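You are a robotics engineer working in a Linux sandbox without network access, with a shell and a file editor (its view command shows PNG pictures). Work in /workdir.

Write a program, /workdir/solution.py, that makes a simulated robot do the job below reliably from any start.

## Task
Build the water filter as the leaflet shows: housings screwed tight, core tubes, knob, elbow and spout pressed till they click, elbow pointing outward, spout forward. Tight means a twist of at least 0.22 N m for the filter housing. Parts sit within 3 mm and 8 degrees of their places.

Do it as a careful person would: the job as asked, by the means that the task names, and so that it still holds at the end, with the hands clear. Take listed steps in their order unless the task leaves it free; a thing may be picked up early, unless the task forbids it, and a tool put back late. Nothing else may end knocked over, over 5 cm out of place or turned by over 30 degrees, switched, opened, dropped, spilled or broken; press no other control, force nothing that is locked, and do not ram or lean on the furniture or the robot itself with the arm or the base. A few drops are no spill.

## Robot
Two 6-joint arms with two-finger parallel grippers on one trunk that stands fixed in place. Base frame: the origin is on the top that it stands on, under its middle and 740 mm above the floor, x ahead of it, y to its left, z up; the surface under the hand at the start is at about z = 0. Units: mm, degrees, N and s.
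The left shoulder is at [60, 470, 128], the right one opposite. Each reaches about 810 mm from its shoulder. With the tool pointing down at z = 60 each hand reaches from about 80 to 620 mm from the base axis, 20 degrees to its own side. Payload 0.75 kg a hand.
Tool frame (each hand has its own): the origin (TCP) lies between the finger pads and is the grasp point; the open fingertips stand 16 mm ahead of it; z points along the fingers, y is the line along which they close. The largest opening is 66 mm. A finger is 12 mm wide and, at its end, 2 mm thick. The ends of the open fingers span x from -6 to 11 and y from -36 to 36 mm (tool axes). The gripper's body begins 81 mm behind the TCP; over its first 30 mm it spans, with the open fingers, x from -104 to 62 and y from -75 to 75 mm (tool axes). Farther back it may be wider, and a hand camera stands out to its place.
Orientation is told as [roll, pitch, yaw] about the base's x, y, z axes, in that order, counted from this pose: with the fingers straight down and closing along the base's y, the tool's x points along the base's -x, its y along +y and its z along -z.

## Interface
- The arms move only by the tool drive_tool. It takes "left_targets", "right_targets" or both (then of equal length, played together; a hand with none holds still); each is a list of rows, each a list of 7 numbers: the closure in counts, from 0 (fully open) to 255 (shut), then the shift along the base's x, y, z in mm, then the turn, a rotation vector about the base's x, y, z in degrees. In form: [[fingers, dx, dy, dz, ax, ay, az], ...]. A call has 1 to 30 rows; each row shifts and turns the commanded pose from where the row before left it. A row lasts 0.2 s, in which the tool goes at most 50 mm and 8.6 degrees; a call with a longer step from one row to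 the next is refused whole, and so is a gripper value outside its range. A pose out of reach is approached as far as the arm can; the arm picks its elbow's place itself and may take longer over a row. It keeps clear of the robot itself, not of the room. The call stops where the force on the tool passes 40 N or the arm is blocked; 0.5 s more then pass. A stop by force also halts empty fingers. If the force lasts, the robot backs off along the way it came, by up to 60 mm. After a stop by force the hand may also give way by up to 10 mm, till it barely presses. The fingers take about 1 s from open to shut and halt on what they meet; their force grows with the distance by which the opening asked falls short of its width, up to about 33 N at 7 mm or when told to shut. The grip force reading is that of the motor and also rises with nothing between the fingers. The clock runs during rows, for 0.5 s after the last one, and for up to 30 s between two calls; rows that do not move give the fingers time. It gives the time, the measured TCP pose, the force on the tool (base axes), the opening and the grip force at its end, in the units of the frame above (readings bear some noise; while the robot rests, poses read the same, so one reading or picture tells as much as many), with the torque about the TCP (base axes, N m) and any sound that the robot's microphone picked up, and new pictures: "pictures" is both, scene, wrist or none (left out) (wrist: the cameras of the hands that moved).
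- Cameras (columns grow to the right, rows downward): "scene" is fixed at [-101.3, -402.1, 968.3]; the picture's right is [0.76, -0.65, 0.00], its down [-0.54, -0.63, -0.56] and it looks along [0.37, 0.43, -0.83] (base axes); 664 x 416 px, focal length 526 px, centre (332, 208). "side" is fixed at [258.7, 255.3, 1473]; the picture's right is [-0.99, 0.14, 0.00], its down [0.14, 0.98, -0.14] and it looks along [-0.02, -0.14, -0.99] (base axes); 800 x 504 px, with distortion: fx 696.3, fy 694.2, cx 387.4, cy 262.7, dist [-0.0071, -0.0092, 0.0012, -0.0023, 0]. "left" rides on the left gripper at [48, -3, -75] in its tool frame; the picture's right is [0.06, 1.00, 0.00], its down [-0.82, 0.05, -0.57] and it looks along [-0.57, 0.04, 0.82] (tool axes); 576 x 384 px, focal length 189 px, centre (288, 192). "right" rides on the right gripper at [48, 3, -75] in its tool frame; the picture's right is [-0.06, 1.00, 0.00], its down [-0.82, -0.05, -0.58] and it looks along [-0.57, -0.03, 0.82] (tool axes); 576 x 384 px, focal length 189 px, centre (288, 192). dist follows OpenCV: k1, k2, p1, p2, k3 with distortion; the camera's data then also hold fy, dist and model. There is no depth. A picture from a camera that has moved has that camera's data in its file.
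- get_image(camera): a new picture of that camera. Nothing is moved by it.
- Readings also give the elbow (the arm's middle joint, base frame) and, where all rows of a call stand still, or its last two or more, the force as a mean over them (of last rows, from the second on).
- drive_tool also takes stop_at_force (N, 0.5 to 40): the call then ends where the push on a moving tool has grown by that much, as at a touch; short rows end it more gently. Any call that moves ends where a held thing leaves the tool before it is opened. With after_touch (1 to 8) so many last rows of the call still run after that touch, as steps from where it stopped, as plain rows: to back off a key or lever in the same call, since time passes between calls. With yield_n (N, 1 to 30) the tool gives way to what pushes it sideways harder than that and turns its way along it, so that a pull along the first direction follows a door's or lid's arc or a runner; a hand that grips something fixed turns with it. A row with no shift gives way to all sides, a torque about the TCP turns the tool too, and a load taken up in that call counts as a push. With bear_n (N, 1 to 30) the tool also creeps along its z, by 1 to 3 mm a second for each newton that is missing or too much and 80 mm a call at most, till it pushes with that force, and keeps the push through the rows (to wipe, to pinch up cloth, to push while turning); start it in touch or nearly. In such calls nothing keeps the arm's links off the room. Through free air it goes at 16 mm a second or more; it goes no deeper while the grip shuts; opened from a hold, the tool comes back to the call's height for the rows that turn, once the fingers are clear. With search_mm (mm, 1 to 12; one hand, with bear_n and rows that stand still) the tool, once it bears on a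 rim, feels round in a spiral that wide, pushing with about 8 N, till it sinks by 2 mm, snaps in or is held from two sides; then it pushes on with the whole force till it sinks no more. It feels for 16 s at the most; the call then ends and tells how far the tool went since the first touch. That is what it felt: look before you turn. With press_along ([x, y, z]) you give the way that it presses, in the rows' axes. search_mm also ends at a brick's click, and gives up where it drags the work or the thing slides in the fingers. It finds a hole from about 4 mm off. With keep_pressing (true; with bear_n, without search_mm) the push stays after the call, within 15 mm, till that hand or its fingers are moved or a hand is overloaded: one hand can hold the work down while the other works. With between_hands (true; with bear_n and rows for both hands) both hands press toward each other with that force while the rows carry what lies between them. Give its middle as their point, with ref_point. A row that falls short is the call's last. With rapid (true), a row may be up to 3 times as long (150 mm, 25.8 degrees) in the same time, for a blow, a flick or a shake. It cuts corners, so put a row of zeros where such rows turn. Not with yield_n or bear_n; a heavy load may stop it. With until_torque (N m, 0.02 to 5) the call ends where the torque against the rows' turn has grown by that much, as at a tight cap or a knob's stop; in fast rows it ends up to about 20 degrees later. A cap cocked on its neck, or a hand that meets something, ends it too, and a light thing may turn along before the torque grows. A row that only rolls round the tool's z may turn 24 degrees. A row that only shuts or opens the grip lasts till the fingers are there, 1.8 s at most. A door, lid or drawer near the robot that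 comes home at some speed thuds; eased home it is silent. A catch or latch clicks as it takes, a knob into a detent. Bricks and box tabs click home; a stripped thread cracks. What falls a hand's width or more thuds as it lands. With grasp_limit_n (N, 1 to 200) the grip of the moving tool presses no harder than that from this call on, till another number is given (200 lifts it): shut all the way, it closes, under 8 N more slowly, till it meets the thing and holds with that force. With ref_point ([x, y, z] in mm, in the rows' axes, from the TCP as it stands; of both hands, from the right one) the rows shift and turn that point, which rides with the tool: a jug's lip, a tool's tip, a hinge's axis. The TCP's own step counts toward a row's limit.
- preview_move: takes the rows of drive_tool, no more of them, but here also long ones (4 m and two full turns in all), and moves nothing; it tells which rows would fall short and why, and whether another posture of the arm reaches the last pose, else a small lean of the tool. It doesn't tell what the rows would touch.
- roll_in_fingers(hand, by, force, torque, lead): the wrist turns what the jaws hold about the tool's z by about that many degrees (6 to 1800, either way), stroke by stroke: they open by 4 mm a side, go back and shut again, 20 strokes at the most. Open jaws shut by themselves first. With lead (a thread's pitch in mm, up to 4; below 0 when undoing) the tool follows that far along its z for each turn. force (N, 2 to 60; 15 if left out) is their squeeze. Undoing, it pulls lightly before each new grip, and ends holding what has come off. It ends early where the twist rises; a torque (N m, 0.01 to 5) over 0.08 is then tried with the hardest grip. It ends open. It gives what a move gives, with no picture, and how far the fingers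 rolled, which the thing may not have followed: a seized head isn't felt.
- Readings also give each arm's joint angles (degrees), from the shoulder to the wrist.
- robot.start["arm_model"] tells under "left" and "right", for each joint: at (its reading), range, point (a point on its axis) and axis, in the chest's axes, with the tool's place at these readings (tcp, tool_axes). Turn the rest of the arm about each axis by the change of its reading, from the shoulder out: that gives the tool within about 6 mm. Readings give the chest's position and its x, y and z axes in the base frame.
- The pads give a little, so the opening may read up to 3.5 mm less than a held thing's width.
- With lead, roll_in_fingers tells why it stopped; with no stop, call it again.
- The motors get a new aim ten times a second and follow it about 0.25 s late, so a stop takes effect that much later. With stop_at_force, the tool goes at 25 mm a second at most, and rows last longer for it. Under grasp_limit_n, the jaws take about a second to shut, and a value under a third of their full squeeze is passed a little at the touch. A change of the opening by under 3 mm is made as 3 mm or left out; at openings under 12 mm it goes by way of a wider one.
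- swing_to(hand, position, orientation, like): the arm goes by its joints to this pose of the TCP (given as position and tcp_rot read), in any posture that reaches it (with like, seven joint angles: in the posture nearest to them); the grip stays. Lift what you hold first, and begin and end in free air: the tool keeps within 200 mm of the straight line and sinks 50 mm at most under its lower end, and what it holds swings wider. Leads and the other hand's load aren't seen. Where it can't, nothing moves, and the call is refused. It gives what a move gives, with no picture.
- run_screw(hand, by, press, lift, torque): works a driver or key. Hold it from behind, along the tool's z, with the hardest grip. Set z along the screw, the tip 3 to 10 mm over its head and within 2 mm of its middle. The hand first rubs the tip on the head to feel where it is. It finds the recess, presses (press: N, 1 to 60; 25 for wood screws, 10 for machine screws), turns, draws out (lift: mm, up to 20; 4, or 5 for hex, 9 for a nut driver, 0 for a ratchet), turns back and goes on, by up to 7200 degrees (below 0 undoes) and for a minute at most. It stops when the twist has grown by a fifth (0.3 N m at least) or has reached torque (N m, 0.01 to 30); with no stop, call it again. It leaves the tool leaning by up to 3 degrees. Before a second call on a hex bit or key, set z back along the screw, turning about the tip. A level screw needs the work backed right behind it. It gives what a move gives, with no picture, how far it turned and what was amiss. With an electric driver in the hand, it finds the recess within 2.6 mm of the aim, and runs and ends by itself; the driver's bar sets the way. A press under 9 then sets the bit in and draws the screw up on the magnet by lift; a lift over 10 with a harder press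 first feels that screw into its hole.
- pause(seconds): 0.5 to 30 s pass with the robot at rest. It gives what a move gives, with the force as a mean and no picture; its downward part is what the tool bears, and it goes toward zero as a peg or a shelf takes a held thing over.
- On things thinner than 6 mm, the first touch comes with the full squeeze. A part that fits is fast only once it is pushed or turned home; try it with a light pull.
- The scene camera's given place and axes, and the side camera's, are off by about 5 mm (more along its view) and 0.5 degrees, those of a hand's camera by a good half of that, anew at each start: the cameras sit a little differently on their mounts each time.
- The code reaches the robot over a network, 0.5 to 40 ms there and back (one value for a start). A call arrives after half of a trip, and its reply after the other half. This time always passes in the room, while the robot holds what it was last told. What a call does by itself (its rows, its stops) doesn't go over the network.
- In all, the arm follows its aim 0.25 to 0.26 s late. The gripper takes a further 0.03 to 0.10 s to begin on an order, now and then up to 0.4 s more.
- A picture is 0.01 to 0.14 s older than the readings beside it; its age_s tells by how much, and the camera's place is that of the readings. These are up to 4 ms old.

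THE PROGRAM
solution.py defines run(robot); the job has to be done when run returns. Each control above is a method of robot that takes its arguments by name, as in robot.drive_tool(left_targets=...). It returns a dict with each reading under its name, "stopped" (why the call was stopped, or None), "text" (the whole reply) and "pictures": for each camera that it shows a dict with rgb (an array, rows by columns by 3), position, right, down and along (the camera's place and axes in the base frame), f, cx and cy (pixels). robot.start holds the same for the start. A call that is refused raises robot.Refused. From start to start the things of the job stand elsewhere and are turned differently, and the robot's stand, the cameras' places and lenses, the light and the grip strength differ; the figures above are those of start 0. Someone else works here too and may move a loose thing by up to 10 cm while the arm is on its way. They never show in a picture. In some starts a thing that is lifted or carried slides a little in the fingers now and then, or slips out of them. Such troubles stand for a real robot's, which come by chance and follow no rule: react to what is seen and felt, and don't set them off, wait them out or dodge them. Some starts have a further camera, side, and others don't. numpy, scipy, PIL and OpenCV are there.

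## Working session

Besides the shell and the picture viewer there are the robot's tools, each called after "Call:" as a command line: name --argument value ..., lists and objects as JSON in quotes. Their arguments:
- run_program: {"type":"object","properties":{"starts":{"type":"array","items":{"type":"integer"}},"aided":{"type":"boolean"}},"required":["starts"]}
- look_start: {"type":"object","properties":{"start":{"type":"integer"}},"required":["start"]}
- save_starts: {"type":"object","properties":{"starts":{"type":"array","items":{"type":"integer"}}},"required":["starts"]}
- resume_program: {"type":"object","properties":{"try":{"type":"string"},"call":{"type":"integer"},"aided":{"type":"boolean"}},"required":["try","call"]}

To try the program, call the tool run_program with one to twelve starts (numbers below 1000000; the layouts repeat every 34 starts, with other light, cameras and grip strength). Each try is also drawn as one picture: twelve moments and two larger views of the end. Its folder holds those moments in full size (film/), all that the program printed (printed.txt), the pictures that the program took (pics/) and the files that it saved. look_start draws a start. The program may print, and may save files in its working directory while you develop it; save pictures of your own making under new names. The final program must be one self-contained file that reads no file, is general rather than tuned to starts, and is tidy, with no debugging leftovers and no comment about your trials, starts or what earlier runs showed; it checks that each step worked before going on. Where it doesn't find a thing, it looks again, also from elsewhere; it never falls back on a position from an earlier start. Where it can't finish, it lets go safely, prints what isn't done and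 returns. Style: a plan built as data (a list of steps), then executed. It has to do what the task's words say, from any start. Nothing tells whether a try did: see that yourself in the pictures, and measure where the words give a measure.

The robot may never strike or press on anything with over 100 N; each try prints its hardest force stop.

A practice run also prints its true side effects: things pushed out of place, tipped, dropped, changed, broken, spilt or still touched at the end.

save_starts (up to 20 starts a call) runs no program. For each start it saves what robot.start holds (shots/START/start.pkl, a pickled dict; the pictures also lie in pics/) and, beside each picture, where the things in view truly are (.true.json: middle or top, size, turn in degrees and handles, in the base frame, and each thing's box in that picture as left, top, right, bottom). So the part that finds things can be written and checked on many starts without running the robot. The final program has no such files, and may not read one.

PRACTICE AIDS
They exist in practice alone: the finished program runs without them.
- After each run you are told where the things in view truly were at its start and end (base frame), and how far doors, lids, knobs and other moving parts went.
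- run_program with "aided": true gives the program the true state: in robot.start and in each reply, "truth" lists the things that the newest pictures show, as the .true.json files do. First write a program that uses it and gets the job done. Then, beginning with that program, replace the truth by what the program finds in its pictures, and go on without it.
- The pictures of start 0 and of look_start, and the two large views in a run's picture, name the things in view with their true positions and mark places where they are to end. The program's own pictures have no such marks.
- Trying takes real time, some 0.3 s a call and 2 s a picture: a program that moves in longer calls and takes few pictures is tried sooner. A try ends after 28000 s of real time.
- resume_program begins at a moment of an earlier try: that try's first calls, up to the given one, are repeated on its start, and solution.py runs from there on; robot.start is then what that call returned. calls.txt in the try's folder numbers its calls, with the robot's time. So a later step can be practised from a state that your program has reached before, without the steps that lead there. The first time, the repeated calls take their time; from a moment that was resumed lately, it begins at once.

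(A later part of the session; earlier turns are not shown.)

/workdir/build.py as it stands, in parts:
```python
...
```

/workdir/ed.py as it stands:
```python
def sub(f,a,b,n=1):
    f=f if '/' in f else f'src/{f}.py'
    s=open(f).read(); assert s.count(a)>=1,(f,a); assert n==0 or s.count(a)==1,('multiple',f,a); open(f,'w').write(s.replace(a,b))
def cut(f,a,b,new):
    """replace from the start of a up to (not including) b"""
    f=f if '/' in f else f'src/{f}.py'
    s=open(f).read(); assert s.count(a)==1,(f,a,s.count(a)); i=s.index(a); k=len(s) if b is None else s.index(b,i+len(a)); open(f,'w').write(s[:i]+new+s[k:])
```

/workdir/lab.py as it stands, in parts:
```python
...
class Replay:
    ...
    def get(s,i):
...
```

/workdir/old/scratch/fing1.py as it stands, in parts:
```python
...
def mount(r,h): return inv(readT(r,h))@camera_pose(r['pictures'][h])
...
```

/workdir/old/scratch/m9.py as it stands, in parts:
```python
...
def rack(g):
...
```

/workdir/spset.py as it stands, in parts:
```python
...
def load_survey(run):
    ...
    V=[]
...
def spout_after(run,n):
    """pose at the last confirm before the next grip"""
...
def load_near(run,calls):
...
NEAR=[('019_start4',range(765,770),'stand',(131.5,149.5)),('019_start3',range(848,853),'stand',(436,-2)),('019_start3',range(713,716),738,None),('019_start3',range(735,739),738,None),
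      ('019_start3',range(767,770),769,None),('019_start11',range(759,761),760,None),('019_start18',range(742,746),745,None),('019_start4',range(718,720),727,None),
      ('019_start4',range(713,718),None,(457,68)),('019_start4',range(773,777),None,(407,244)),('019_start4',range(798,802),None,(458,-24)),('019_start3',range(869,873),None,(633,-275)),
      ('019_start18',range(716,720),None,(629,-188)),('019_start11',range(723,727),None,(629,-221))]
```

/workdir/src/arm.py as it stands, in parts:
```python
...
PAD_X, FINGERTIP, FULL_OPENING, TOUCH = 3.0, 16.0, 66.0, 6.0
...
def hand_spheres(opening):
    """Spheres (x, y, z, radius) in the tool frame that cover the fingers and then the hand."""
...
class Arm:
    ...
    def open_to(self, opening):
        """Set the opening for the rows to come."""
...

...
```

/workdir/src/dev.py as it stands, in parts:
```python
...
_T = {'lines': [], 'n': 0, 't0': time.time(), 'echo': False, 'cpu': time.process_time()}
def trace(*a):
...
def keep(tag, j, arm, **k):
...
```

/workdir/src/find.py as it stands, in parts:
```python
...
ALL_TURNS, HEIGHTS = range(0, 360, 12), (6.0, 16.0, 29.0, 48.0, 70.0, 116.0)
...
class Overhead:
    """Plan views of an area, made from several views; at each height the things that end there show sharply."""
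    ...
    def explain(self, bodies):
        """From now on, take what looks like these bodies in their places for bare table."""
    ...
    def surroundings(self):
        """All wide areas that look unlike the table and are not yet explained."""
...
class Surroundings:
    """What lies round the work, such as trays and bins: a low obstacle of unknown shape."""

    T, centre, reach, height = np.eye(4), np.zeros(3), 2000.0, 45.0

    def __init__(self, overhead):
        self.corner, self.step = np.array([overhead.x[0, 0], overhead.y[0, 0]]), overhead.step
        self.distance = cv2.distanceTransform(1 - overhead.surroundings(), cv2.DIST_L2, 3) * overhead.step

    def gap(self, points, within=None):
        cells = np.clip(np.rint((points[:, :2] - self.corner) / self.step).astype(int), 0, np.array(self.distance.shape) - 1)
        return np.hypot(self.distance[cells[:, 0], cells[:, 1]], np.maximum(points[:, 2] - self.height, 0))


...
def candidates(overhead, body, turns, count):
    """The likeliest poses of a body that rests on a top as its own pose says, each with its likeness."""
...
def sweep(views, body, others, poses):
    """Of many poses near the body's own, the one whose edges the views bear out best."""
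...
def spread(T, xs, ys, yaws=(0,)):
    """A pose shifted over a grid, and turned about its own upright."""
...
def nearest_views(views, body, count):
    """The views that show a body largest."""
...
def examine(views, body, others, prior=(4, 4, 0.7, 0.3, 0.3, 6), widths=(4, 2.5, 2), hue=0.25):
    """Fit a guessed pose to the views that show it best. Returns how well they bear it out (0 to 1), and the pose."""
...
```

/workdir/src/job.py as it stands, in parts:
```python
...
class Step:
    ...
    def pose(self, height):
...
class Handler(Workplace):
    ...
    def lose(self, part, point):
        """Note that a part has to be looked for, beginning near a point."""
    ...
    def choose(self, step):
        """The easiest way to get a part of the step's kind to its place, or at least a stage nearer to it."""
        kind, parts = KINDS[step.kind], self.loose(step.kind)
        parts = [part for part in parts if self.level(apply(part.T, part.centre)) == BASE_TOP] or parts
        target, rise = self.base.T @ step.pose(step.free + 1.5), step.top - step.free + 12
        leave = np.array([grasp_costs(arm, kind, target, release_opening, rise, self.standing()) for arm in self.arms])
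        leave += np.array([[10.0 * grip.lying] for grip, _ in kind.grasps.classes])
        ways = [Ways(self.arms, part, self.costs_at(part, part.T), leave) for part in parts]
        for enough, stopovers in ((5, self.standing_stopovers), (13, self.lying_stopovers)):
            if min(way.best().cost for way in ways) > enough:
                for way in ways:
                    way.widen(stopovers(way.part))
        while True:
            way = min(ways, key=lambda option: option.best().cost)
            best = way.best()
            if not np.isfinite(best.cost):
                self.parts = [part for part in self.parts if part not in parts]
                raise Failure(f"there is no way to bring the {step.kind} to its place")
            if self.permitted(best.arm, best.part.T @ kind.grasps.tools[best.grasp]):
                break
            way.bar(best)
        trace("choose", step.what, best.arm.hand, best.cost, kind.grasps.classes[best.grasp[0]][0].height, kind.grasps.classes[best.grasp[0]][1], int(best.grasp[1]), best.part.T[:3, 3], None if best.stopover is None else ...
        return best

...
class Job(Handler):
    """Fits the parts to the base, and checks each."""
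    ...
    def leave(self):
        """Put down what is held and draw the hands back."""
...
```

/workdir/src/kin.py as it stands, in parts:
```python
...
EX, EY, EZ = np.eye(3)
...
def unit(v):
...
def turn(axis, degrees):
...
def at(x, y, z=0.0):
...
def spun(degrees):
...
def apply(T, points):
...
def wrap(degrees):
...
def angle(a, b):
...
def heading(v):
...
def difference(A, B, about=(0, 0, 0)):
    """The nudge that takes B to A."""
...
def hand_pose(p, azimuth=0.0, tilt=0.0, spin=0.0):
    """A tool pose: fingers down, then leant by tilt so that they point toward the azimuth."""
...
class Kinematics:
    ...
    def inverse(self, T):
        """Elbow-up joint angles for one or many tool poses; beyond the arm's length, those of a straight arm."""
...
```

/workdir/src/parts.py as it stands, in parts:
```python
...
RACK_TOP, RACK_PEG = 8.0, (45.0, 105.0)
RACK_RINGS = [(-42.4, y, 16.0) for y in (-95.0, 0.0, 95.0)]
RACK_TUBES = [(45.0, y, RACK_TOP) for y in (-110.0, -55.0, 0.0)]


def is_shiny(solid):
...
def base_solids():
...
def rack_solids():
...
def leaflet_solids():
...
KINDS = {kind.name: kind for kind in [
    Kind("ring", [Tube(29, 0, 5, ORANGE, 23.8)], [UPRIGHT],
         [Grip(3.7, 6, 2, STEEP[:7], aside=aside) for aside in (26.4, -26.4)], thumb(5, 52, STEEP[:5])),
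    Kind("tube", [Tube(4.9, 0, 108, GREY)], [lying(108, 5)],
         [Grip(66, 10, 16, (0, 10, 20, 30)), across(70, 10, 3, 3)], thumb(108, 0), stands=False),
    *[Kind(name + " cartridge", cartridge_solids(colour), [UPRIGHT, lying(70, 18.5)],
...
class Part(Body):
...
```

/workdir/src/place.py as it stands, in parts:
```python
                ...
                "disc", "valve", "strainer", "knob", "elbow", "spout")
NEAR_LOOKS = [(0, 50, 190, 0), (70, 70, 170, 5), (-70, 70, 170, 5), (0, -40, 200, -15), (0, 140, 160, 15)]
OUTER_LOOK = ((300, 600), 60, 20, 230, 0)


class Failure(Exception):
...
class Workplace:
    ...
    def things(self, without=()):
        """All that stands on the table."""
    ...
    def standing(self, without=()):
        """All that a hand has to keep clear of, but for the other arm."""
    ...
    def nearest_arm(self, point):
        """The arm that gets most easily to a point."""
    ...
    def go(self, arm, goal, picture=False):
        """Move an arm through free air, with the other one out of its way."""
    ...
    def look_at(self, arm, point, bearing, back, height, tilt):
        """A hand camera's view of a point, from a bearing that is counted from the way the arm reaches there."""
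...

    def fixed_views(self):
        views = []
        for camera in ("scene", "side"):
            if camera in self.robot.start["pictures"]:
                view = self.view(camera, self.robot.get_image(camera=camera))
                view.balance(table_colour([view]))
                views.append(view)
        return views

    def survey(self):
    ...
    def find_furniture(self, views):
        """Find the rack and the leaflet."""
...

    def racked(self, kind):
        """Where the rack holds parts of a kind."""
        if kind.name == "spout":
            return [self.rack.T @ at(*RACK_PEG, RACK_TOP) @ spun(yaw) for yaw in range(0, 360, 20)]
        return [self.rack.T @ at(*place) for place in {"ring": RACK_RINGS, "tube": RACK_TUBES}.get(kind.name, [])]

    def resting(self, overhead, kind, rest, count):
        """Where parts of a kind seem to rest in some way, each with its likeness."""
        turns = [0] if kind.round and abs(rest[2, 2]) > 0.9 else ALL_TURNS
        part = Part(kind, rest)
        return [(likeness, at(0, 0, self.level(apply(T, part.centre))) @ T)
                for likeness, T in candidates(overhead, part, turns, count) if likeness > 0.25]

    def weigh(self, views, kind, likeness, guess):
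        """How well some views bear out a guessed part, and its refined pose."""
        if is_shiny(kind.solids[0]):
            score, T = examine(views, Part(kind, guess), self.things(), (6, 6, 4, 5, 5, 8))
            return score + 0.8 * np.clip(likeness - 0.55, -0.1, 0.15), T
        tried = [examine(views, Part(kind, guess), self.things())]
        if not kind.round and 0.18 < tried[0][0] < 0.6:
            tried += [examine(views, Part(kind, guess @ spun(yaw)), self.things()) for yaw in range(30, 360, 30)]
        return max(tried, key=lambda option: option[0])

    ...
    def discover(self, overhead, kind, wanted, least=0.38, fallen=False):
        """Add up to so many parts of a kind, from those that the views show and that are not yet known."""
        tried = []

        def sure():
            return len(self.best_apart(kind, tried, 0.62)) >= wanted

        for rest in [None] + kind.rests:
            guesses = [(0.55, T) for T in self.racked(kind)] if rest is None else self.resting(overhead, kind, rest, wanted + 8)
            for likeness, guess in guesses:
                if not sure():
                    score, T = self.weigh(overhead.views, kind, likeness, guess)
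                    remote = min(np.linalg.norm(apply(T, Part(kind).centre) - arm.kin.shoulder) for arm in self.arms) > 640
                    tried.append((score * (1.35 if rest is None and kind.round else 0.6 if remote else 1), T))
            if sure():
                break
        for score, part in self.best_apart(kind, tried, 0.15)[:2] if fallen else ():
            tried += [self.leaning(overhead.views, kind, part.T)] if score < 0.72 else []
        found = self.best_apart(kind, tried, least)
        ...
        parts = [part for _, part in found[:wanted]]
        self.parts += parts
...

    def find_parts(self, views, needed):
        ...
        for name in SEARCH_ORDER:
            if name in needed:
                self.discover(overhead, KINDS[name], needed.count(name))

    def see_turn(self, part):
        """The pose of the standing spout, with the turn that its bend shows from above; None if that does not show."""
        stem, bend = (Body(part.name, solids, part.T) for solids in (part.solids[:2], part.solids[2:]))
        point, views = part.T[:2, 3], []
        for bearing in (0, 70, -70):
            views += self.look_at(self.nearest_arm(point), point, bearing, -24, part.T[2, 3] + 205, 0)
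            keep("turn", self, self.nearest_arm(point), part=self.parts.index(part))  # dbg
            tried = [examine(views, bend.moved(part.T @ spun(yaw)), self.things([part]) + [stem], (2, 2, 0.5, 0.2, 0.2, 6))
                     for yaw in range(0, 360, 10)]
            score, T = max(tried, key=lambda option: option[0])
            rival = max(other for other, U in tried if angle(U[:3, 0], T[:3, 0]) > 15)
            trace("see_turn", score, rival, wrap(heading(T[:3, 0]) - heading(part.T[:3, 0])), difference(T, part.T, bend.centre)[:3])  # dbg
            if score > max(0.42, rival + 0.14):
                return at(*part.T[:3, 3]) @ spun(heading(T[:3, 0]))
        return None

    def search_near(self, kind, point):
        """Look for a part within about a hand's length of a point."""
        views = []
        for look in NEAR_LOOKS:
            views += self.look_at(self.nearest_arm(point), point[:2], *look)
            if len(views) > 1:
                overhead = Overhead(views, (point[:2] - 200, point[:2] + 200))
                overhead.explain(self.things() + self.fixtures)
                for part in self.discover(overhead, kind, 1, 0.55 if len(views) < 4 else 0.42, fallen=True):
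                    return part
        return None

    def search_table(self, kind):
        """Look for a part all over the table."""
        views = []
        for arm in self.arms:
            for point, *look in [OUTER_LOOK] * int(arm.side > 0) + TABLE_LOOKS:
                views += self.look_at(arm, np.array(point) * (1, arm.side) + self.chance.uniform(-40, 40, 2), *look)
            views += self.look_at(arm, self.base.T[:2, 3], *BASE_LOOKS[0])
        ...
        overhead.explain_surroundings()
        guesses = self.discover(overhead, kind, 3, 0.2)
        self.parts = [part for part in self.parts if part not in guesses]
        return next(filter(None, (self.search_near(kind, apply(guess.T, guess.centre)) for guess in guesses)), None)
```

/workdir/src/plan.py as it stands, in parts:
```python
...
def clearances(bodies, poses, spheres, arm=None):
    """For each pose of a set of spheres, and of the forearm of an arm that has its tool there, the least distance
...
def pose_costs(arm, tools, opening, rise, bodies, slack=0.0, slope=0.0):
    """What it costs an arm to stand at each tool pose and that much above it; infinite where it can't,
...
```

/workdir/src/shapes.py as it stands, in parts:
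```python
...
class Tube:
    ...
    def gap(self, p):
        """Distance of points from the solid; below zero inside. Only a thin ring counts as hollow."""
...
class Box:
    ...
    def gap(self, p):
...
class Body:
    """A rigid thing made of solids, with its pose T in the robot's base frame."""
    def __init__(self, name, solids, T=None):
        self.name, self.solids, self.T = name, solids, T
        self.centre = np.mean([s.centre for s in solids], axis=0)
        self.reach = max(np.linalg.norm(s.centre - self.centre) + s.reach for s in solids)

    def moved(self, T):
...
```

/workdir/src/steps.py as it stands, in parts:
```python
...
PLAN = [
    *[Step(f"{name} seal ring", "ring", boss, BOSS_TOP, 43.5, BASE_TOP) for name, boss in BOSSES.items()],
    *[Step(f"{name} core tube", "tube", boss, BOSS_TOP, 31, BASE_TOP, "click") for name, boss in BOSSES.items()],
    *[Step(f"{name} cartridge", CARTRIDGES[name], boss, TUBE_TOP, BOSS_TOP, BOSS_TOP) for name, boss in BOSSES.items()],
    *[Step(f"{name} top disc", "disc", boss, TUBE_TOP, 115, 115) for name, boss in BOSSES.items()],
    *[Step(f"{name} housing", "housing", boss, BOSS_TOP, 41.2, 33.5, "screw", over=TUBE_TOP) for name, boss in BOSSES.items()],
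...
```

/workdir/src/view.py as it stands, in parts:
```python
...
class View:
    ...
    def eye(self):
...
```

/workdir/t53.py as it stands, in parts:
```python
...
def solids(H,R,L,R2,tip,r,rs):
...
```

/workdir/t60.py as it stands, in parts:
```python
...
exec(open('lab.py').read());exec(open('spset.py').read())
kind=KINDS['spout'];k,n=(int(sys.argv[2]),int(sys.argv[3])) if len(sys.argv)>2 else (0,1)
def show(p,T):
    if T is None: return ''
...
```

```bash
cd /workdir && cat > t62.py <<'E'
exec(open('lab.py').read());exec(open('spset.py').read())
kind=KINDS['spout'];k,n=int(sys.argv[1]),int(sys.argv[2])
for run,calls,tr,pt in NEAR[k::n]:
    j,V=load_near(run,calls);T=spout_after(run,tr) if isinstance(tr,int) else None
    point=np.array(pt,float) if pt else apply(T,Part(kind).centre)[:2]
    print('##',run,calls,tr,point)
    for m in sorted({2,len(V)}):
        t=time.time();o=Overhead(V[:m],(point-200,point+200));o.explain(j.things()+j.fixtures);out=[]
        for lk,G in candidates(o,Body('spout',kind.solids[:1],np.eye(4)),[0],9):
            stem=Body('spout',kind.solids[:2],G);vs=nearest_views(V[:m],stem,4)
            if not vs: continue
            sh=np.arange(-6,6.1,1.5);G=sweep(vs,stem,j.things(),spread(G,sh,sh))
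            s,U=examine(vs,stem.moved(G),j.things(),(4,4,.7,.3,.3,.02));b=0
            if s>.25:
                bend=Body('spout',kind.solids[2:],U)
                b,W=max((examine(V[:m],bend.moved(U@spun(y)),j.things()+[stem.moved(U)],(2,2,.5,.2,.2,6)) for y in range(0,360,15)),key=lambda o:o[0])
            out.append((round(s,2),round(b,2),round(float(lk),2),*U[:2,3].round().astype(int).tolist()))
        print('  ',m,[tuple(map(float,x)) for x in sorted(out,reverse=True)[:3]],f'{time.time()-t:.0f}s',flush=True)
E
(timeout 550 python t62.py 0 2 > v/o1.txt 2>&1 & timeout 550 python t62.py 1 2 > v/o2.txt 2>&1; wait); cat v/o1.txt v/o2.txt
```

```text
## 019_start4 range(765, 770) stand [131.5 149.5]
   2 [(0.62, 0.67, 0.69, 138.0, 151.0), (0.56, 0.66, 0.23, 136.0, 151.0), (0.46, 0.48, 0.42, 143.0, 150.0)] 3s
   5 [(0.63, 0.59, 0.83, 137.0, 151.0), (0.47, 0.6, 0.32, 139.0, 151.0), (0.37, 0.49, 0.36, 135.0, 160.0)] 5s
## 019_start3 range(713, 716) 738 [450.42  21.73]
   2 [(0.34, 0.37, 0.34, 430.0, -46.0), (0.33, 0.29, 0.71, 431.0, -54.0), (0.31, 0.29, 0.41, 420.0, -60.0)] 2s
## 019_start3 range(767, 770) 769 [257.31 250.21]
   2 [(0.42, 0.4, 0.68, 216.0, 178.0), (0.23, 0.0, 0.31, 199.0, 178.0), (0.18, 0.0, 0.43, 222.0, 189.0)] 1s
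## 019_start18 range(742, 746) 745 [560.95 419.76]
   2 [(0.34, 0.45, 0.42, 657.0, 609.0), (0.33, 0.18, 0.43, 532.0, 351.0), (0.18, 0.0, 0.44, 557.0, 425.0)] 1s
   4 [(0.33, 0.51, 0.59, 663.0, 616.0), (0.2, 0.0, 0.4, 535.0, 373.0), (0.18, 0.0, 0.51, 558.0, 442.0)] 1s
## 019_start4 range(713, 718) None [457.  68.]
   2 [(0.23, 0.0, 0.23, 279.0, 211.0), (0.14, 0.0, 0.22, 462.0, 201.0), (0.09, 0.0, 0.31, 590.0, 259.0)] 0s
   5 [(0.19, 0.0, 0.21, 326.0, 189.0), (0.18, 0.0, 0.23, 467.0, 206.0), (0.15, 0.0, 0.24, 375.0, -23.0)] 0s
## 019_start4 range(798, 802) None [458. -24.]
   2 [(0.26, 0.23, 0.34, 634.0, -231.0), (0.23, 0.0, 0.49, 567.0, -225.0), (0.21, 0.0, 0.41, 551.0, -218.0)] 0s
   4 [(0.26, 0.23, 0.34, 634.0, -231.0), (0.24, 0.0, 0.42, 567.0, -225.0), (0.21, 0.0, 0.48, 579.0, -230.0)] 0s
## 019_start18 range(716, 720) None [ 629. -188.]
   2 [(0.26, 0.27, 0.44, 646.0, -242.0), (0.22, 0.0, 0.49, 688.0, -182.0), (0.14, 0.0, 0.53, 717.0, -269.0)] 0s
   4 [(0.24, 0.0, 0.48, 641.0, -186.0), (0.22, 0.0, 0.49, 691.0, -189.0), (0.14, 0.0, 0.44, 729.0, -295.0)] 0s
## 019_start3 range(848, 853) stand [436.  -2.]
   2 [(0.66, 0.54, 0.82, 449.0, -86.0), (0.38, 0.41, 0.33, 459.0, -89.0), (0.32, 0.48, 0.41, 440.0, -94.0)] 2s
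   5 [(0.64, 0.63, 0.88, 449.0, -86.0), (0.34, 0.49, 0.4, 450.0, -96.0), (0.33, 0.21, 0.37, 394.0, 190.0)] 4s
## 019_start3 range(735, 739) 738 [450.42  21.73]
   2 [(0.39, 0.17, 0.37, 382.0, -145.0), (0.36, 0.0, 0.43, 302.0, -172.0), (0.26, 0.0, 0.54, 316.0, -185.0)] 1s
   4 [(0.36, 0.0, 0.43, 302.0, -172.0), (0.29, 0.32, 0.42, 442.0, 41.0), (0.26, 0.37, 0.49, 316.0, -185.0)] 1s
## 019_start11 range(759, 761) 760 [443.16 269.74]
   2 [(0.27, 0.33, 0.68, 445.0, 196.0), (0.25, 0.0, 0.32, 440.0, 195.0), (0.23, 0.0, 0.3, 453.0, 180.0)] 1s
## 019_start4 range(718, 720) 727 [569.59 395.96]
   2 [(0.36, 0.21, 0.79, 491.0, 381.0), (0.35, 0.37, 0.46, 622.0, 597.0), (0.32, 0.35, 0.4, 610.0, 577.0)] 2s
## 019_start4 range(773, 777) None [407. 244.]
   2 [(0.27, 0.36, 0.2, 291.0, 191.0), (0.24, 0.0, 0.27, 463.0, 203.0), (0.21, 0.0, 0.22, 259.0, 195.0)] 1s
   4 [(0.42, 0.3, 0.26, 455.0, 198.0), (0.25, 0.38, 0.21, 291.0, 192.0), (0.23, 0.0, 0.21, 259.0, 195.0)] 1s
## 019_start3 range(869, 873) None [ 633. -275.]
   2 [(0.32, 0.16, 0.49, 689.0, -241.0), (0.26, 0.17, 0.43, 692.0, -298.0), (0.17, 0.0, 0.44, 638.0, -235.0)] 1s
   4 [(0.36, 0.45, 0.58, 447.0, -108.0), (0.27, 0.2, 0.46, 620.0, -242.0), (0.24, 0.0, 0.46, 687.0, -235.0)] 1s
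## 019_start11 range(723, 727) None [ 629. -221.]
   2 [(0.29, 0.33, 0.52, 698.0, -186.0), (0.26, 0.27, 0.47, 625.0, -182.0), (0.23, 0.0, 0.49, 615.0, -208.0)] 1s
   4 [(0.32, 0.29, 0.43, 701.0, -186.0), (0.3, 0.27, 0.52, 698.0, -187.0), (0.24, 0.0, 0.48, 625.0, -182.0)] 1s
```

```bash
cd /workdir && python - <<'E'
from ed import *
sub('place','''NEAR_LOOKS = [(0, 50, 190, 0), (70, 70, 170, 5), (-70, 70, 170, 5), (0, -40, 200, -15), (0, 140, 160, 15)]
OUTER_LOOK = ((300, 600), 60, 20, 230, 0)
''','''OUTER_LOOK = ((300, 600), 60, 20, 230, 0)
SIGHT = 270 * turn(EY, -10) @ EZ
''')
sub('place','''    def fixed_views(self):''','''    def close_looks(self, point, count):
        """Some views of a point, each from a new side, with the fingers out of the line of sight."""
        turned = np.array([hand_pose((0, 0, 0), facing, tilt) for facing in range(0, 360, 20) for tilt in (-30, -15, 0, 12, 24, 36)])
        goals, sights = at(*point[:2]) @ turned @ at(*-SIGHT - self.arms[0].mount[:3, 3]), turned[:, :3, :3] @ unit(SIGHT)
        costs = np.array([np.where(clearances(self.standing(), goals, hand_spheres(FULL_OPENING), arm).min(1) > 15,
                                   pose_costs(arm, goals, FULL_OPENING, 0, self.standing()), np.inf) for arm in self.arms])
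        for _ in range(count if np.isfinite(costs.min()) else 0):
            side, best = np.unravel_index(costs.argmin(), costs.shape)
            arm = self.arms[side]
            arm.open_to(FULL_OPENING)
            self.go(arm, goals[best], picture=True)
            yield self.view(arm.hand, arm.reply)
            costs += 6 * np.exp(18 * (sights @ sights[best] - 1)) + 2 * np.maximum(goals[:, :3, 1] @ goals[best, :3, 1], 0) ** 4
            costs[1 - side] += 2

    def fixed_views(self):''')
sub('place','''            return [self.rack.T @ at(*RACK_PEG, RACK_TOP) @ spun(yaw) for yaw in range(0, 360, 20)]
        return [self.rack.T @ at(*place) for place in {"ring": RACK_RINGS, "tube": RACK_TUBES}.get(kind.name, [])]
''','''XX''')
sub('place','''        if kind.name == "spout":
XX''','''        return [self.rack.T @ at(*place) for place in RACK_PLACES.get(kind.name, [])]
''')
sub('parts','''RACK_TUBES = [(45.0, y, RACK_TOP) for y in (-110.0, -55.0, 0.0)]
''','''RACK_TUBES = [(45.0, y, RACK_TOP) for y in (-110.0, -55.0, 0.0)]
RACK_PLACES = {"ring": RACK_RINGS, "tube": RACK_TUBES, "spout": [(*RACK_PEG, RACK_TOP)]}
''')
cut('place','        turns = [0] if kind.round and abs(rest[2, 2]) > 0.9 else ALL_TURNS','        return [(likeness','''        upright = abs(rest[2, 2]) > 0.9
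        turns = [0] if upright and (kind.round or kind.tall) else ALL_TURNS
        part = Body(kind.name, kind.solids[:1] if upright and kind.tall else kind.solids, rest)
''')
cut('place','    def weigh(self, views, kind, likeness, guess):','        tried = [examine(views, Part(kind, guess), self.things())]','''    def bends(self, views, kind, T, others):
        """For turns all round, how well some views bear out the bend of a standing spout, and its pose."""
        stem, bend = Body(kind.name, kind.solids[:2], T), Body(kind.name, kind.solids[2:])
        return [examine(views, bend.moved(T @ spun(yaw)), others + [stem], (2, 2, 0.5, 0.2, 0.2, 6)) for yaw in range(0, 360, 10)]

    def weigh_standing(self, views, kind, guess):
        """How well some views bear out a standing spout, by its stem and then by its bend, and its pose."""
        stem, shifts = Body(kind.name, kind.solids[:2], guess), np.arange(-6, 6.1, 1.5)
        near = nearest_views(views, stem, 4)
        if near:
            stem.T = sweep(near, stem, self.things(), spread(guess, shifts, shifts))
        score, T = examine(near, stem, self.things(), (4, 4, 0.7, 0.3, 0.3, 0.02))
        if score < 0.4:
            return score / 2, T
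        above, turned = max(self.bends(views, kind, T, self.things()), key=lambda option: option[0])
        return (score + above) / 2, at(*T[:2, 3], guess[2, 3]) @ spun(heading(turned[:3, 0]))

    def weigh(self, views, kind, likeness, guess):
        """How well some views bear out a guessed part, and its refined pose."""
        if is_shiny(kind.solids[0]):
            stands = guess[2, 2] > 0.9
            score, T = self.weigh_standing(views, kind, guess) if stands else examine(views, Part(kind, guess), self.things(), (6, 6, 4, 5, 5, 8))
            return score + 0.8 * np.clip(likeness - 0.55, -0.1, 0.15), T
''')
sub('place','''                    remote = min(np.linalg.norm(apply(T, Part(kind).centre) - arm.kin.shoulder) for arm in self.arms) > 640
                    tried.append((score * (1.35 if rest is None and kind.round else 0.6 if remote else 1), T))
''','''                    middle = apply(T, kind.solids[0].centre)
                    tried.append((score * (1.35 if rest is None and kind.round else 0.6 if self.remote(middle) else 1), T))
''')
sub('place','''    def racked(self, kind):''','''    def remote(self, point):
        """Whether a point is out of the arms' reach, or among the things round the work."""
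        far = min(np.linalg.norm(point - arm.kin.shoulder) for arm in self.arms) > 640
        return far or self.surroundings[0].gap(point[None] * (1, 1, 0))[0] < 1

    def racked(self, kind):''')
sub('place','''if score < 0.72 else []''','''if score < 0.72 and not (kind.tall and part.T[2, 2] > 0.9) else []''')
sub('place','''            if name in needed:
                self.discover(overhead, KINDS[name], needed.count(name))
''','''            if is_shiny(KINDS[name].solids[0]):
                self.follow_up(overhead, KINDS[name])
            else:
                self.discover(overhead, KINDS[name], needed.count(name))
''')
cut('place','    def see_turn(self, part):','    def search_table','''    def see_turn(self, part):
        """The pose of the standing spout, with the turn that its bend shows from above; None if that does not show."""
        point, views = part.T[:2, 3], []
        for bearing in (0, 70, -70):
            views += self.look_at(self.nearest_arm(point), point, bearing, -24, part.T[2, 3] + 205, 0)
            keep("turn", self, self.nearest_arm(point), part=self.parts.index(part))  # dbg
            tried = self.bends(views, part.kind, part.T, self.things([part]))
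            score, T = max(tried, key=lambda option: option[0])
            rival = max(other for other, U in tried if angle(U[:3, 0], T[:3, 0]) > 15)
            trace("see_turn", score, rival, wrap(heading(T[:3, 0]) - heading(part.T[:3, 0])), difference(T, part.T, (20, 0, 110))[:3])  # dbg
            if score > (max(0.35, rival + 0.05) if angle(T[:3, 0], part.T[:3, 0]) < 15 else max(0.42, rival + 0.14)):
                return at(*part.T[:3, 3]) @ spun(heading(T[:3, 0]))
        return None

    def search_near(self, kind, point):
        """Look for a part within about a hand's length of a point."""
        views = []
        for view in self.close_looks(point, 5):
            views.append(view)
            keep("near", self, view.arm, kind=kind.name, point=point)  # dbg
            if len(views) > 1:
                overhead = Overhead(views, (point[:2] - 200, point[:2] + 200))
                overhead.explain(self.things() + self.fixtures)
                for part in self.discover(overhead, kind, 1, 0.55 if len(views) < 4 else 0.42, fallen=True):
                    return part
        return None

    def follow_up(self, overhead, kind):
        """Look closely at the places where distant views show even faint signs of a part."""
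        guesses = self.discover(overhead, kind, 3, 0.2)
        self.parts = [part for part in self.parts if part not in guesses]
        return next(filter(None, (self.search_near(kind, guess.middle()) for guess in guesses)), None)

''')
cut('place','''        guesses = self.discover(overhead, kind, 3, 0.2)
        self.parts = [part for part in self.parts if part not in guesses]
        return next(filter(None, (self.search_near(kind, apply''',None,'''        return self.follow_up(overhead, kind)
''')
sub('job','''                self.parts = [part for part in self.parts if part not in parts]
''','''                for part in parts:
                    self.lose(part, part.middle())
''')
E
grep -n "\.centre" src/*.py | grep -v shapes | cut -c1-170
```

```text
src/dv.py:38:        Sd=[make({**G,k:G[k]+.01}) for k in free];c=Body('x',S0).centre
src/find.py:97:        part.kind is other.kind and np.linalg.norm(apply(part.T, part.centre) - apply(other.T, other.centre)) < 0.6 * part.reach)
src/find.py:102:    half = int((np.hypot(*apply(body.T, body.centre)[:2]) + body.reach + 12) / step)
src/find.py:160:    middle, ranked = apply(body.T, body.centre), []
src/find.py:173:        middle = apply(body.T, body.centre)
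src/job.py:74:        anchors, spots = [(2 * apply(part.T, part.centre) + self.base.T[:3, 3]) / 3, (250, 0, 0)], []
src/job.py:94:        middle = apply(part.T, part.centre)
src/job.py:111:        parts = [part for part in parts if self.level(apply(part.T, part.centre)) == BASE_TOP] or parts
src/job.py:154:            tried += [tested(at(*unit(view.eye - apply(T, part.centre)) * way) @ T, 0.1) for way in (-5, 5)]
src/job.py:156:        trace("confirm", part.name, score, difference(T, part.T, part.centre), np.sort([s for s, _ in tried])[::-1][:3], "leans" * bool(leans))  # dbg
src/job.py:159:        part.T = nudged(part.T, difference(T, part.T, part.centre) * (1, 1, 0, leans, leans, 1), part.centre)
src/job.py:176:            if self.level(apply(part.T, part.centre)) == RACK_TOP:
src/job.py:179:                self.lose(part, apply(part.T, part.centre))
src/job.py:257:        arm.sink(at(0, 0, -5) @ level, apply(arm.carried, (0, 0, 0) if rest[2, 2] > 0.9 else part.centre))
src/job.py:271:        rests += [(30 + 2 * apply(T, part.centre)[2] - 2 * lowest(part, T), at(*-apply(T, part.centre)[:2], -lowest(part, T)) @ T) for T in askew]
src/job.py:283:            self.lose(part, apply(rest, part.centre))
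src/job.py:560:        if found and np.linalg.norm((apply(found.T, found.centre) - apply(part.T, part.centre))[:2]) > 6:
src/place.py:167:            borne = body.solids[0].gap(apply(inv(body.T), [(*apply(part.T, part.centre)[:2], 4)]))[0] < 0
src/place.py:206:        return [(likeness, at(0, 0, self.level(apply(T, part.centre))) @ T)
src/place.py:241:            guess = nudged(flat, np.r_[0, 0, 0, lean * way], part.centre)
src/place.py:270:                    middle = apply(T, kind.solids[0].centre)
src/place.py:277:        trace("discover", kind.name, [(round(float(a), 2), *apply(p.T, p.centre).round().astype(int).tolist()) for a, p in found[:5]], np.sort([a for a, 
src/plan.py:32:        away = flat - apply(body.T, body.centre)
src/view.py:175:    place = place or (lambda x: nudged(body.T, x, body.centre))
```

```bash
cd /workdir && python - <<'E'
from ed import *
import re
sub('shapes','''        self.centre = np.mean([s.centre for s in solids], axis=0)
        self.reach = max(np.linalg.norm(s.centre - self.centre) + s.reach for s in solids)
''','''        ends = np.array([s.centre + way * s.reach for s in solids for way in (-1, 1)])
        self.centre = (ends.min(0) + ends.max(0)) / 2
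        self.reach = max(np.linalg.norm(s.centre - self.centre) + s.reach for s in solids)

    @property
    def middle(self):
        return apply(self.T, self.centre)
''')
for f in 'shapes find job place plan view'.split():
    s=open(f'src/{f}.py').read()
    s=re.sub(r'apply\((\w+)\.T, \1\.centre\)',r'\1.middle',s).replace('.middle()','.middle')
    open(f'src/{f}.py','w').write(s)
sub('place','''                    middle = apply(T, kind.solids[0].centre)
''','')
sub('place','self.remote(middle)','self.remote(Part(kind, T).middle)')
sub('./t60.py',"if len(sys.argv)>2 else (0,1)","if len(sys.argv)>2 else (0,1)\nNEAR[-3]=('019_start3',range(869,873),None,(633,-275))")
E
python - <<'E'
exec(open('/workdir/lab.py').read())
for k in KINDS.values(): p=Part(k);print(k.name,p.centre,round(p.reach,1))
for b in (base_solids(),rack_solids(),leaflet_solids()): b=Body('',b);print(b.centre,b.reach)
E
(timeout 550 python t60.py near 0 2 > v/o1.txt 2>&1 & timeout 550 python t60.py near 1 2 > v/o2.txt 2>&1; wait); cat v/o1.txt v/o2.txt | sed -E 's/\[[0-9. ]*\]? \(array/ (/; s/np.float64//' | cut -c1-170
```

```text
ring [0.  0.  2.5] 29.1
tube [ 0.  0. 54.] 54.2
white cartridge [ 0.  0. 35.] 49.3
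black cartridge [ 0.  0. 35.] 49.3
green cartridge [ 0.  0. 35.] 49.3
disc [0.  0.  1.8] 21.1
housing [ 0.    0.   58.51] 80.5
strainer [0. 0. 8.] 11.0
valve [0. 0. 8.] 11.2
knob [0.  0.  7.7] 15.1
elbow [ 7.76  0.   12.13] 29.1
spout [ 6.22  0.   56.71] 72.9
[ 0.  0. 16.] 175.22534063314015
[0. 0. 4.] 161.27036305533636
[82.51  0.   84.73] 312.4775569393819
Traceback (most recent call last):
  File "/workdir/t60.py", line 10, in <module>
    j,V=load_near(run,calls);T=spout_after(run,tr) if isinstance(tr,int) else None
        ~~~~~~~~~^^^^^^^^^^^
  File "<string>", line 15, in load_near
  File "<string>", line 54, in restore
  File "built", line 2076, in __init__
    super().__init__(robot)
    ~~~~~~~~~~~~~~~~^^^^^^^
  File "built", line 1804, in __init__
    kind.grasps = Grasps(kind, kind.grips)
                  ~~~~~~^^^^^^^^^^^^^^^^^^
  File "built", line 971, in __init__
    self.cost[row, clearances([itself], itself.T @ self.tools[row], hand_spheres(grip.width + 2)).min(1) > 0.3] = grip.cost
                   ~~~~~~~~~~^^^^^^^^^^^^^^^^^^^^^^^^^^^^^^^^^^^^^^^^^^^^^^^^^^^^^^^^^^^^^^^^^^^^
  File "built", line 934, in clearances
    away = flat - body.middle
                  ^^^^^^^^^^^
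  File "built", line 264, in middle
    return self.middle
           ^^^^^^^^^^^
  File "built", line 264, in middle
    return self.middle
           ^^^^^^^^^^^
  File "built", line 264, in middle
    return self.middle
           ^^^^^^^^^^^
RecursionError: maximum recursion depth exceeded
Traceback (most recent call last):
  File "/workdir/t60.py", line 10, in <module>
    j,V=load_near(run,calls);T=spout_after(run,tr) if isinstance(tr,int) else None
        ~~~~~~~~~^^^^^^^^^^^
  File "<string>", line 15, in load_near
  File "<string>", line 54, in restore
  File "built", line 2076, in __init__
    super().__init__(robot)
    ~~~~~~~~~~~~~~~~^^^^^^^
  File "built", line 1804, in __init__
    kind.grasps = Grasps(kind, kind.grips)
                  ~~~~~~^^^^^^^^^^^^^^^^^^
  File "built", line 971, in __init__
    self.cost[row, clearances([itself], itself.T @ self.tools[row], hand_spheres(grip.width + 2)).min(1) > 0.3] = grip.cost
                   ~~~~~~~~~~^^^^^^^^^^^^^^^^^^^^^^^^^^^^^^^^^^^^^^^^^^^^^^^^^^^^^^^^^^^^^^^^^^^^
  File "built", line 934, in clearances
    away = flat - body.middle
                  ^^^^^^^^^^^
  File "built", line 264, in middle
    return self.middle
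           ^^^^^^^^^^^
  File "built", line 264, in middle
    return self.middle
           ^^^^^^^^^^^
  File "built", line 264, in middle
    return self.middle
           ^^^^^^^^^^^
RecursionError: maximum recursion depth exceeded
```

```bash
cd /workdir && python - <<'E'
from ed import *
sub('shapes','''        return self.middle
''','''        return apply(self.T, self.centre)
''')
sub('find','''    T, centre, reach, height = np.eye(4), np.zeros(3), 2000.0, 45.0''','''    middle, reach, height = np.zeros(3), 2000.0, 45.0''')
E
(timeout 550 python t60.py near 0 2 > v/o1.txt 2>&1 & timeout 550 python t60.py near 1 2 > v/o2.txt 2>&1; wait); cat v/o1.txt v/o2.txt | sed -E 's/\[[0-9. ]*\]? \(array/ (/; s/np.float64//' | cut -c1-170 | head -80
```

```text
## 019_start4 range(765, 770) stand [131.5 149.5]
   2  [(0.73, 136, 157, 57), (0.22, 149, 156, 6)]  (([137.8, 150.7,   0. ]), (1.0), '') 2s
   3  [(0.75, 135, 157, 57), (0.2, -64, 355, 11)]  (([137.2, 150.6,   0. ]), (1.0), '') 1s
   4  [(0.74, 136, 157, 57), (0.2, -64, 355, 11)]  (([137.2, 150.7,   0. ]), (1.0), '') 2s
   5  [(0.75, 136, 157, 57)]  (([137.2, 150.7,   0. ]), (1.0), '') 3s
## 019_start3 range(713, 716) 738 [443.2  -15.58]
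   2  [(0.55, 441, -20, 20), (0.28, 437, -54, 57)]  (([416.6, -70.8,  30.1]), (-0.17), 'err 5.8 ax 0 x 16') 1s
## 019_start3 range(767, 770) 769 [231.6  221.93]
   2  [(0.71, 232, 220, 16)]  (([205. , 169.9,  21.7]), (-0.1), 'err 5.5 ax 4 x 20') 1s
## 019_start18 range(742, 746) 745 [549.47 383.43]
   2  [(0.56, 548, 383, 21)]  (([516.9, 338.1,  37.9]), (-0.3), 'err 9.4 ax 13 x 3') 2s
   3  [(0.45, 550, 378, 13)]  (([525.4, 326.5,  18.5]), (-0.09), 'err 6.0 ax 7 x 7') 1s
   4  [(0.51, 552, 383, 12)]  (([523.4, 335.7,  23.7]), (-0.2), 'err 3.2 ax 6 x 2') 3s
## 019_start4 range(713, 718) None [457.  68.]
   2  [(0.24, 466, 152, 28)] [ 0.24  0.18  0.17  0.13  0.12  0.08  0.05 -0.05] (array([464.7, 206.5,  43.5]), (-0.22), '') 1s
   3  [] [ 0.05 -0.05 -0.05 -0.05 -0.05 -0.07 -0.07 -0.08] 0s
   4  [] [ 0.13  0.05  0.03  0.01 -0.04 -0.05 -0.05 -0.06] 1s
   5  [(0.2, 468, 156, 11)]  (([470.3, 212.8,   7.3]), (-0.01), '') 2s
## 019_start4 range(798, 802) None [458. -24.]
   2  [(0.31, 566, -197, 38)]  (([ 617.9, -211.4,   57.2]), (-0.28), '') 1s
   3  [(0.31, 566, -197, 38)]  (([ 617.9, -211.4,   57.2]), (-0.28), '') 1s
   4  [(0.38, 460, 176, 34), (0.26, 566, -197, 38)]  (([477.7, 129.8,  62.5]), (-0.56), '') 1s
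## 019_start18 range(716, 720) None [ 629. -188.]
   2  [(0.42, 616, -324, 13), (0.27, 698, -287, 18)]  (([ 609.8, -267.4,   17. ]), (-0.05), '') 1s
   3  [(0.32, 615, -303, 16), (0.26, 623, -238, 22)]  (([ 607.6, -246.8,   22.8]), (-0.1), '') 2s
   4  [(0.32, 615, -303, 16), (0.26, 623, -238, 22)]  (([ 607.6, -246.8,   22.8]), (-0.1), '') 2s
## 019_start3 range(848, 853) stand [436.  -2.]
   2  [(0.71, 448, -80, 57), (0.32, 483, -3, 14)]  (([448.7, -86.2,   0. ]), (1.0), '') 2s
   3  [(0.74, 448, -80, 57), (0.55, 363, 197, 11), (0.29, 430, 200, 12), (0.23, 479, -40, 11)]  (([448.8, -86.2,   0. ]), (1.0), '') 3s
   4  [(0.77, 448, -80, 57), (0.55, 363, 197, 11), (0.24, 418, 200, 14), (0.22, 482, -41, 12)]  (([448.8, -86.1,   0. ]), (1.0), '') 3s
   5  [(0.75, 449, -80, 57), (0.55, 363, 197, 11), (0.24, 418, 200, 14)]  (([448.9, -86. ,   0. ]), (1.0), '') 3s
## 019_start3 range(735, 739) 738 [443.2  -15.58]
   2  [(0.46, 391, -176, 8), (0.43, 355, -207, 15)]  (([ 369.9, -122.9,    4.6]), (0.04), 'err 168.6 ax 120 x 60') 2s
   3  [(0.2, 447, 42, 57)]  (([441.2,  42.5,  -0. ]), (1.0), 'err 70.4 ax 100 x 146') 1s
   4  [(0.48, 443, 1, 27), (0.21, 485, 12, 12)]  (([452.7,  49.5,  54.9]), (-0.5), 'err 19.1 ax 132 x 31') 2s
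## 019_start11 range(759, 761) 760 [451.64 232.98]
   2  [(0.7, 450, 232, 18), (0.45, 527, 148, 37), (0.23, 455, 196, 57)]  (([446.9, 175. ,  21.9]), (-0.02), 'err 3.9 ax 11 x 36') 2s
## 019_start4 range(718, 720) 727 [534.62 382.36]
   2  [(0.57, 532, 382, 12), (0.2, 437, 547, 10)]  (([476.3, 375.5,  21.7]), (-0.14), 'err 2.5 ax 0 x 6') 1s
## 019_start4 range(773, 777) None [407. 244.]
   2  [(0.39, 477, 212, 19), (0.29, 463, 147, 25)]  (([473.6, 154.8,  18. ]), (0.05), '') 1s
   3  [(0.29, 463, 147, 25), (0.27, 457, 234, 14)]  (([471. ,  90.7,  22.3]), (0.05), '') 2s
   4  [(0.31, 460, 150, 13), (0.29, 455, 204, 57), (0.24, 472, 205, 11)]  (([461.8,  93.4,  21. ]), (-0.15), '') 2s
## 019_start3 range(869, 873) None [ 633. -275.]
   2  [(0.46, 620, -299, 11), (0.44, 613, -351, 17), (0.2, 618, -464, 10)]  (([ 615.5, -355.8,   11.3]), (-0.01), '') 1s
   3  [(0.48, 448, -101, 57), (0.37, 621, -299, 10)]  (([ 446.8, -107.4,    0. ]), (1.0), '') 2s
   4  [(0.48, 448, -101, 57), (0.41, 620, -300, 11)]  (([ 446.8, -107.4,    0. ]), (1.0), '') 2s
## 019_start11 range(723, 727) None [ 629. -221.]
   2  [(0.34, 680, -174, 19)]  (([ 734.2, -157. ,   11.6]), (0.19), '') 1s
   3  [(0.32, 619, -213, 35), (0.26, 610, -295, 13)]  (([ 619.9, -159.1,   18.2]), (0.32), '') 2s
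   4  [(0.37, 613, -424, 9), (0.26, 610, -295, 13)]  (([ 609.8, -367.4,    6. ]), (0.07), '') 2s
```

```bash
cd /workdir && cat > only.py <<'E'


def main(robot):
    job = Job(robot)
    views = job.survey()
    job.find_furniture(views)
    job.find_parts(views, [step.kind for step in PLAN])
    print(*[l[:150] for l in _T['lines'] if 'discover spout' in l], sep='\n')
    to_do = [s for s in PLAN if s.kind in ('knob', 'spout')]
    while to_do: job.skipping(to_do)
    job.leave()
E
python - <<'E'
exec(open('/workdir/lab.py').read());exec(open('spset.py').read())
j,V=load_survey('019_start18')
for a in j.arms: a.reply=j.robot.get(27)
def go(arm,goal,picture=False): print('  ',arm.hand,goal[:3,3].round(),round(heading(-goal[:3,0])),round(angle(goal[:3,2],-EZ)),arm.kin.inverse(goal).round())
j.go=go;j.view=lambda *a:None
for p in [(550,383),(443,-15),(130,150),(110,620),(620,-300),(300,0)]:
    t=time.time();print(p);list(j.close_looks(np.array(p,float),5));print(time.time()-t)
E
```

```text
(550, 383)
   left [550. 386. 190.] 0 0 [-10.  29.  55.   0.  96. -10.]
   left [567. 459. 173.] -100 24 [  8.  36.  49. -23. 101. 104.]
   left [533. 307. 173.] 80 24 [ -28.   35.   52.   23.  100. -105.]
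   left [493. 435. 173.] -40 24 [  3.   4.  99. -19.  60.  50.]
   left [551. 380. 190.] -160 0 [-10.  30.  54.   0.  96. 150.]
0.03478574752807617
(443, -15)
   right [420. -48. 186.] 60 12 [ 49.  34.  49.   2.  85. -11.]
   right [366. -12. 173.] 0 24 [ 64.  32.  57. -22.  81.  65.]
   right [ 496. -113.  153.] 120 36 [ 27.  46.  40.  36.  95. -90.]
   right [438. -64. 183.] -100 15 [ 44.  33.  51.   9.  83. 144.]
   right [ 384. -110.  153.] 60 36 [ 44.   6. 105.  16.  36. -26.]
0.03836369514465332
(130, 150)
   left [133. 151. 190.] -80 0 [-77.  -5. 104.   0.  82.   3.]
   left [ 69. 103. 173.] 40 24 [ -97.   13.   86.   16.   98. -137.]
   left [202. 121. 173.] 160 24 [-60.  16.  83. -15. 100. 140.]
   left [ 58. 179. 173.] -20 24 [-107.  -14.  119.   25.   75.  -93.]
   left [191. 197. 173.] -140 24 [-49. -11. 116. -25.  77.  97.]
0.03946638107299805
(110, 620)
   left [107. 620. 190.] 80 0 [ 73. -39. 131.   0.  88.  -7.]
   left [ 53. 672. 173.] -40 24 [105. -16. 121. -13.  95. 146.]
   left [187. 617. 173.] 180 24 [  35.  -18.  123.   14.   95. -146.]
   left [ 36. 597. 173.] 20 24 [135. -42. 139. -22.  94. 116.]
   left [146. 551. 173.] 120 24 [   5.  -45.  140.   22.   95. -115.]
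0.03187870979309082
(620, -300)
   right [ 582. -310.  186.] 20 12 [17. 31. 54.  1. 83. -3.]
   right [ 563. -248.  173.] -40 24 [ 32.  35.  53. -23.  85.  72.]
   right [ 603. -376.  173.] 80 24 [  2.  38.  47.  23.  90. -77.]
   right [ 598. -344.  183.] -120 15 [  9.  35.  48.  12.  88. 129.]
   right [ 514. -335.  153.] 20 36 [ 15.   3. 108.   5.  33.  -8.]
0.028812170028686523
(300, 0)
   left [283.  36. 186.] -60 12 [-63.  17.  75.   1.  75.  -3.]
   left [361.  47. 173.] -140 24 [-46.  35.  53. -24.  94.  93.]
   left [226. -23. 173.] 20 24 [-80.  38.  47.  24.  99. -97.]
   left [297.   0. 190.] 80 0 [ -63.   38.   40.    0.  102. -143.]
   left [323. 109. 153.] -100 36 [-41.   6. 104. -38.  56.  77.]
0.04443168640136719
```

```bash
cd /workdir && python build.py only.py
```

```text
2471 lines
```

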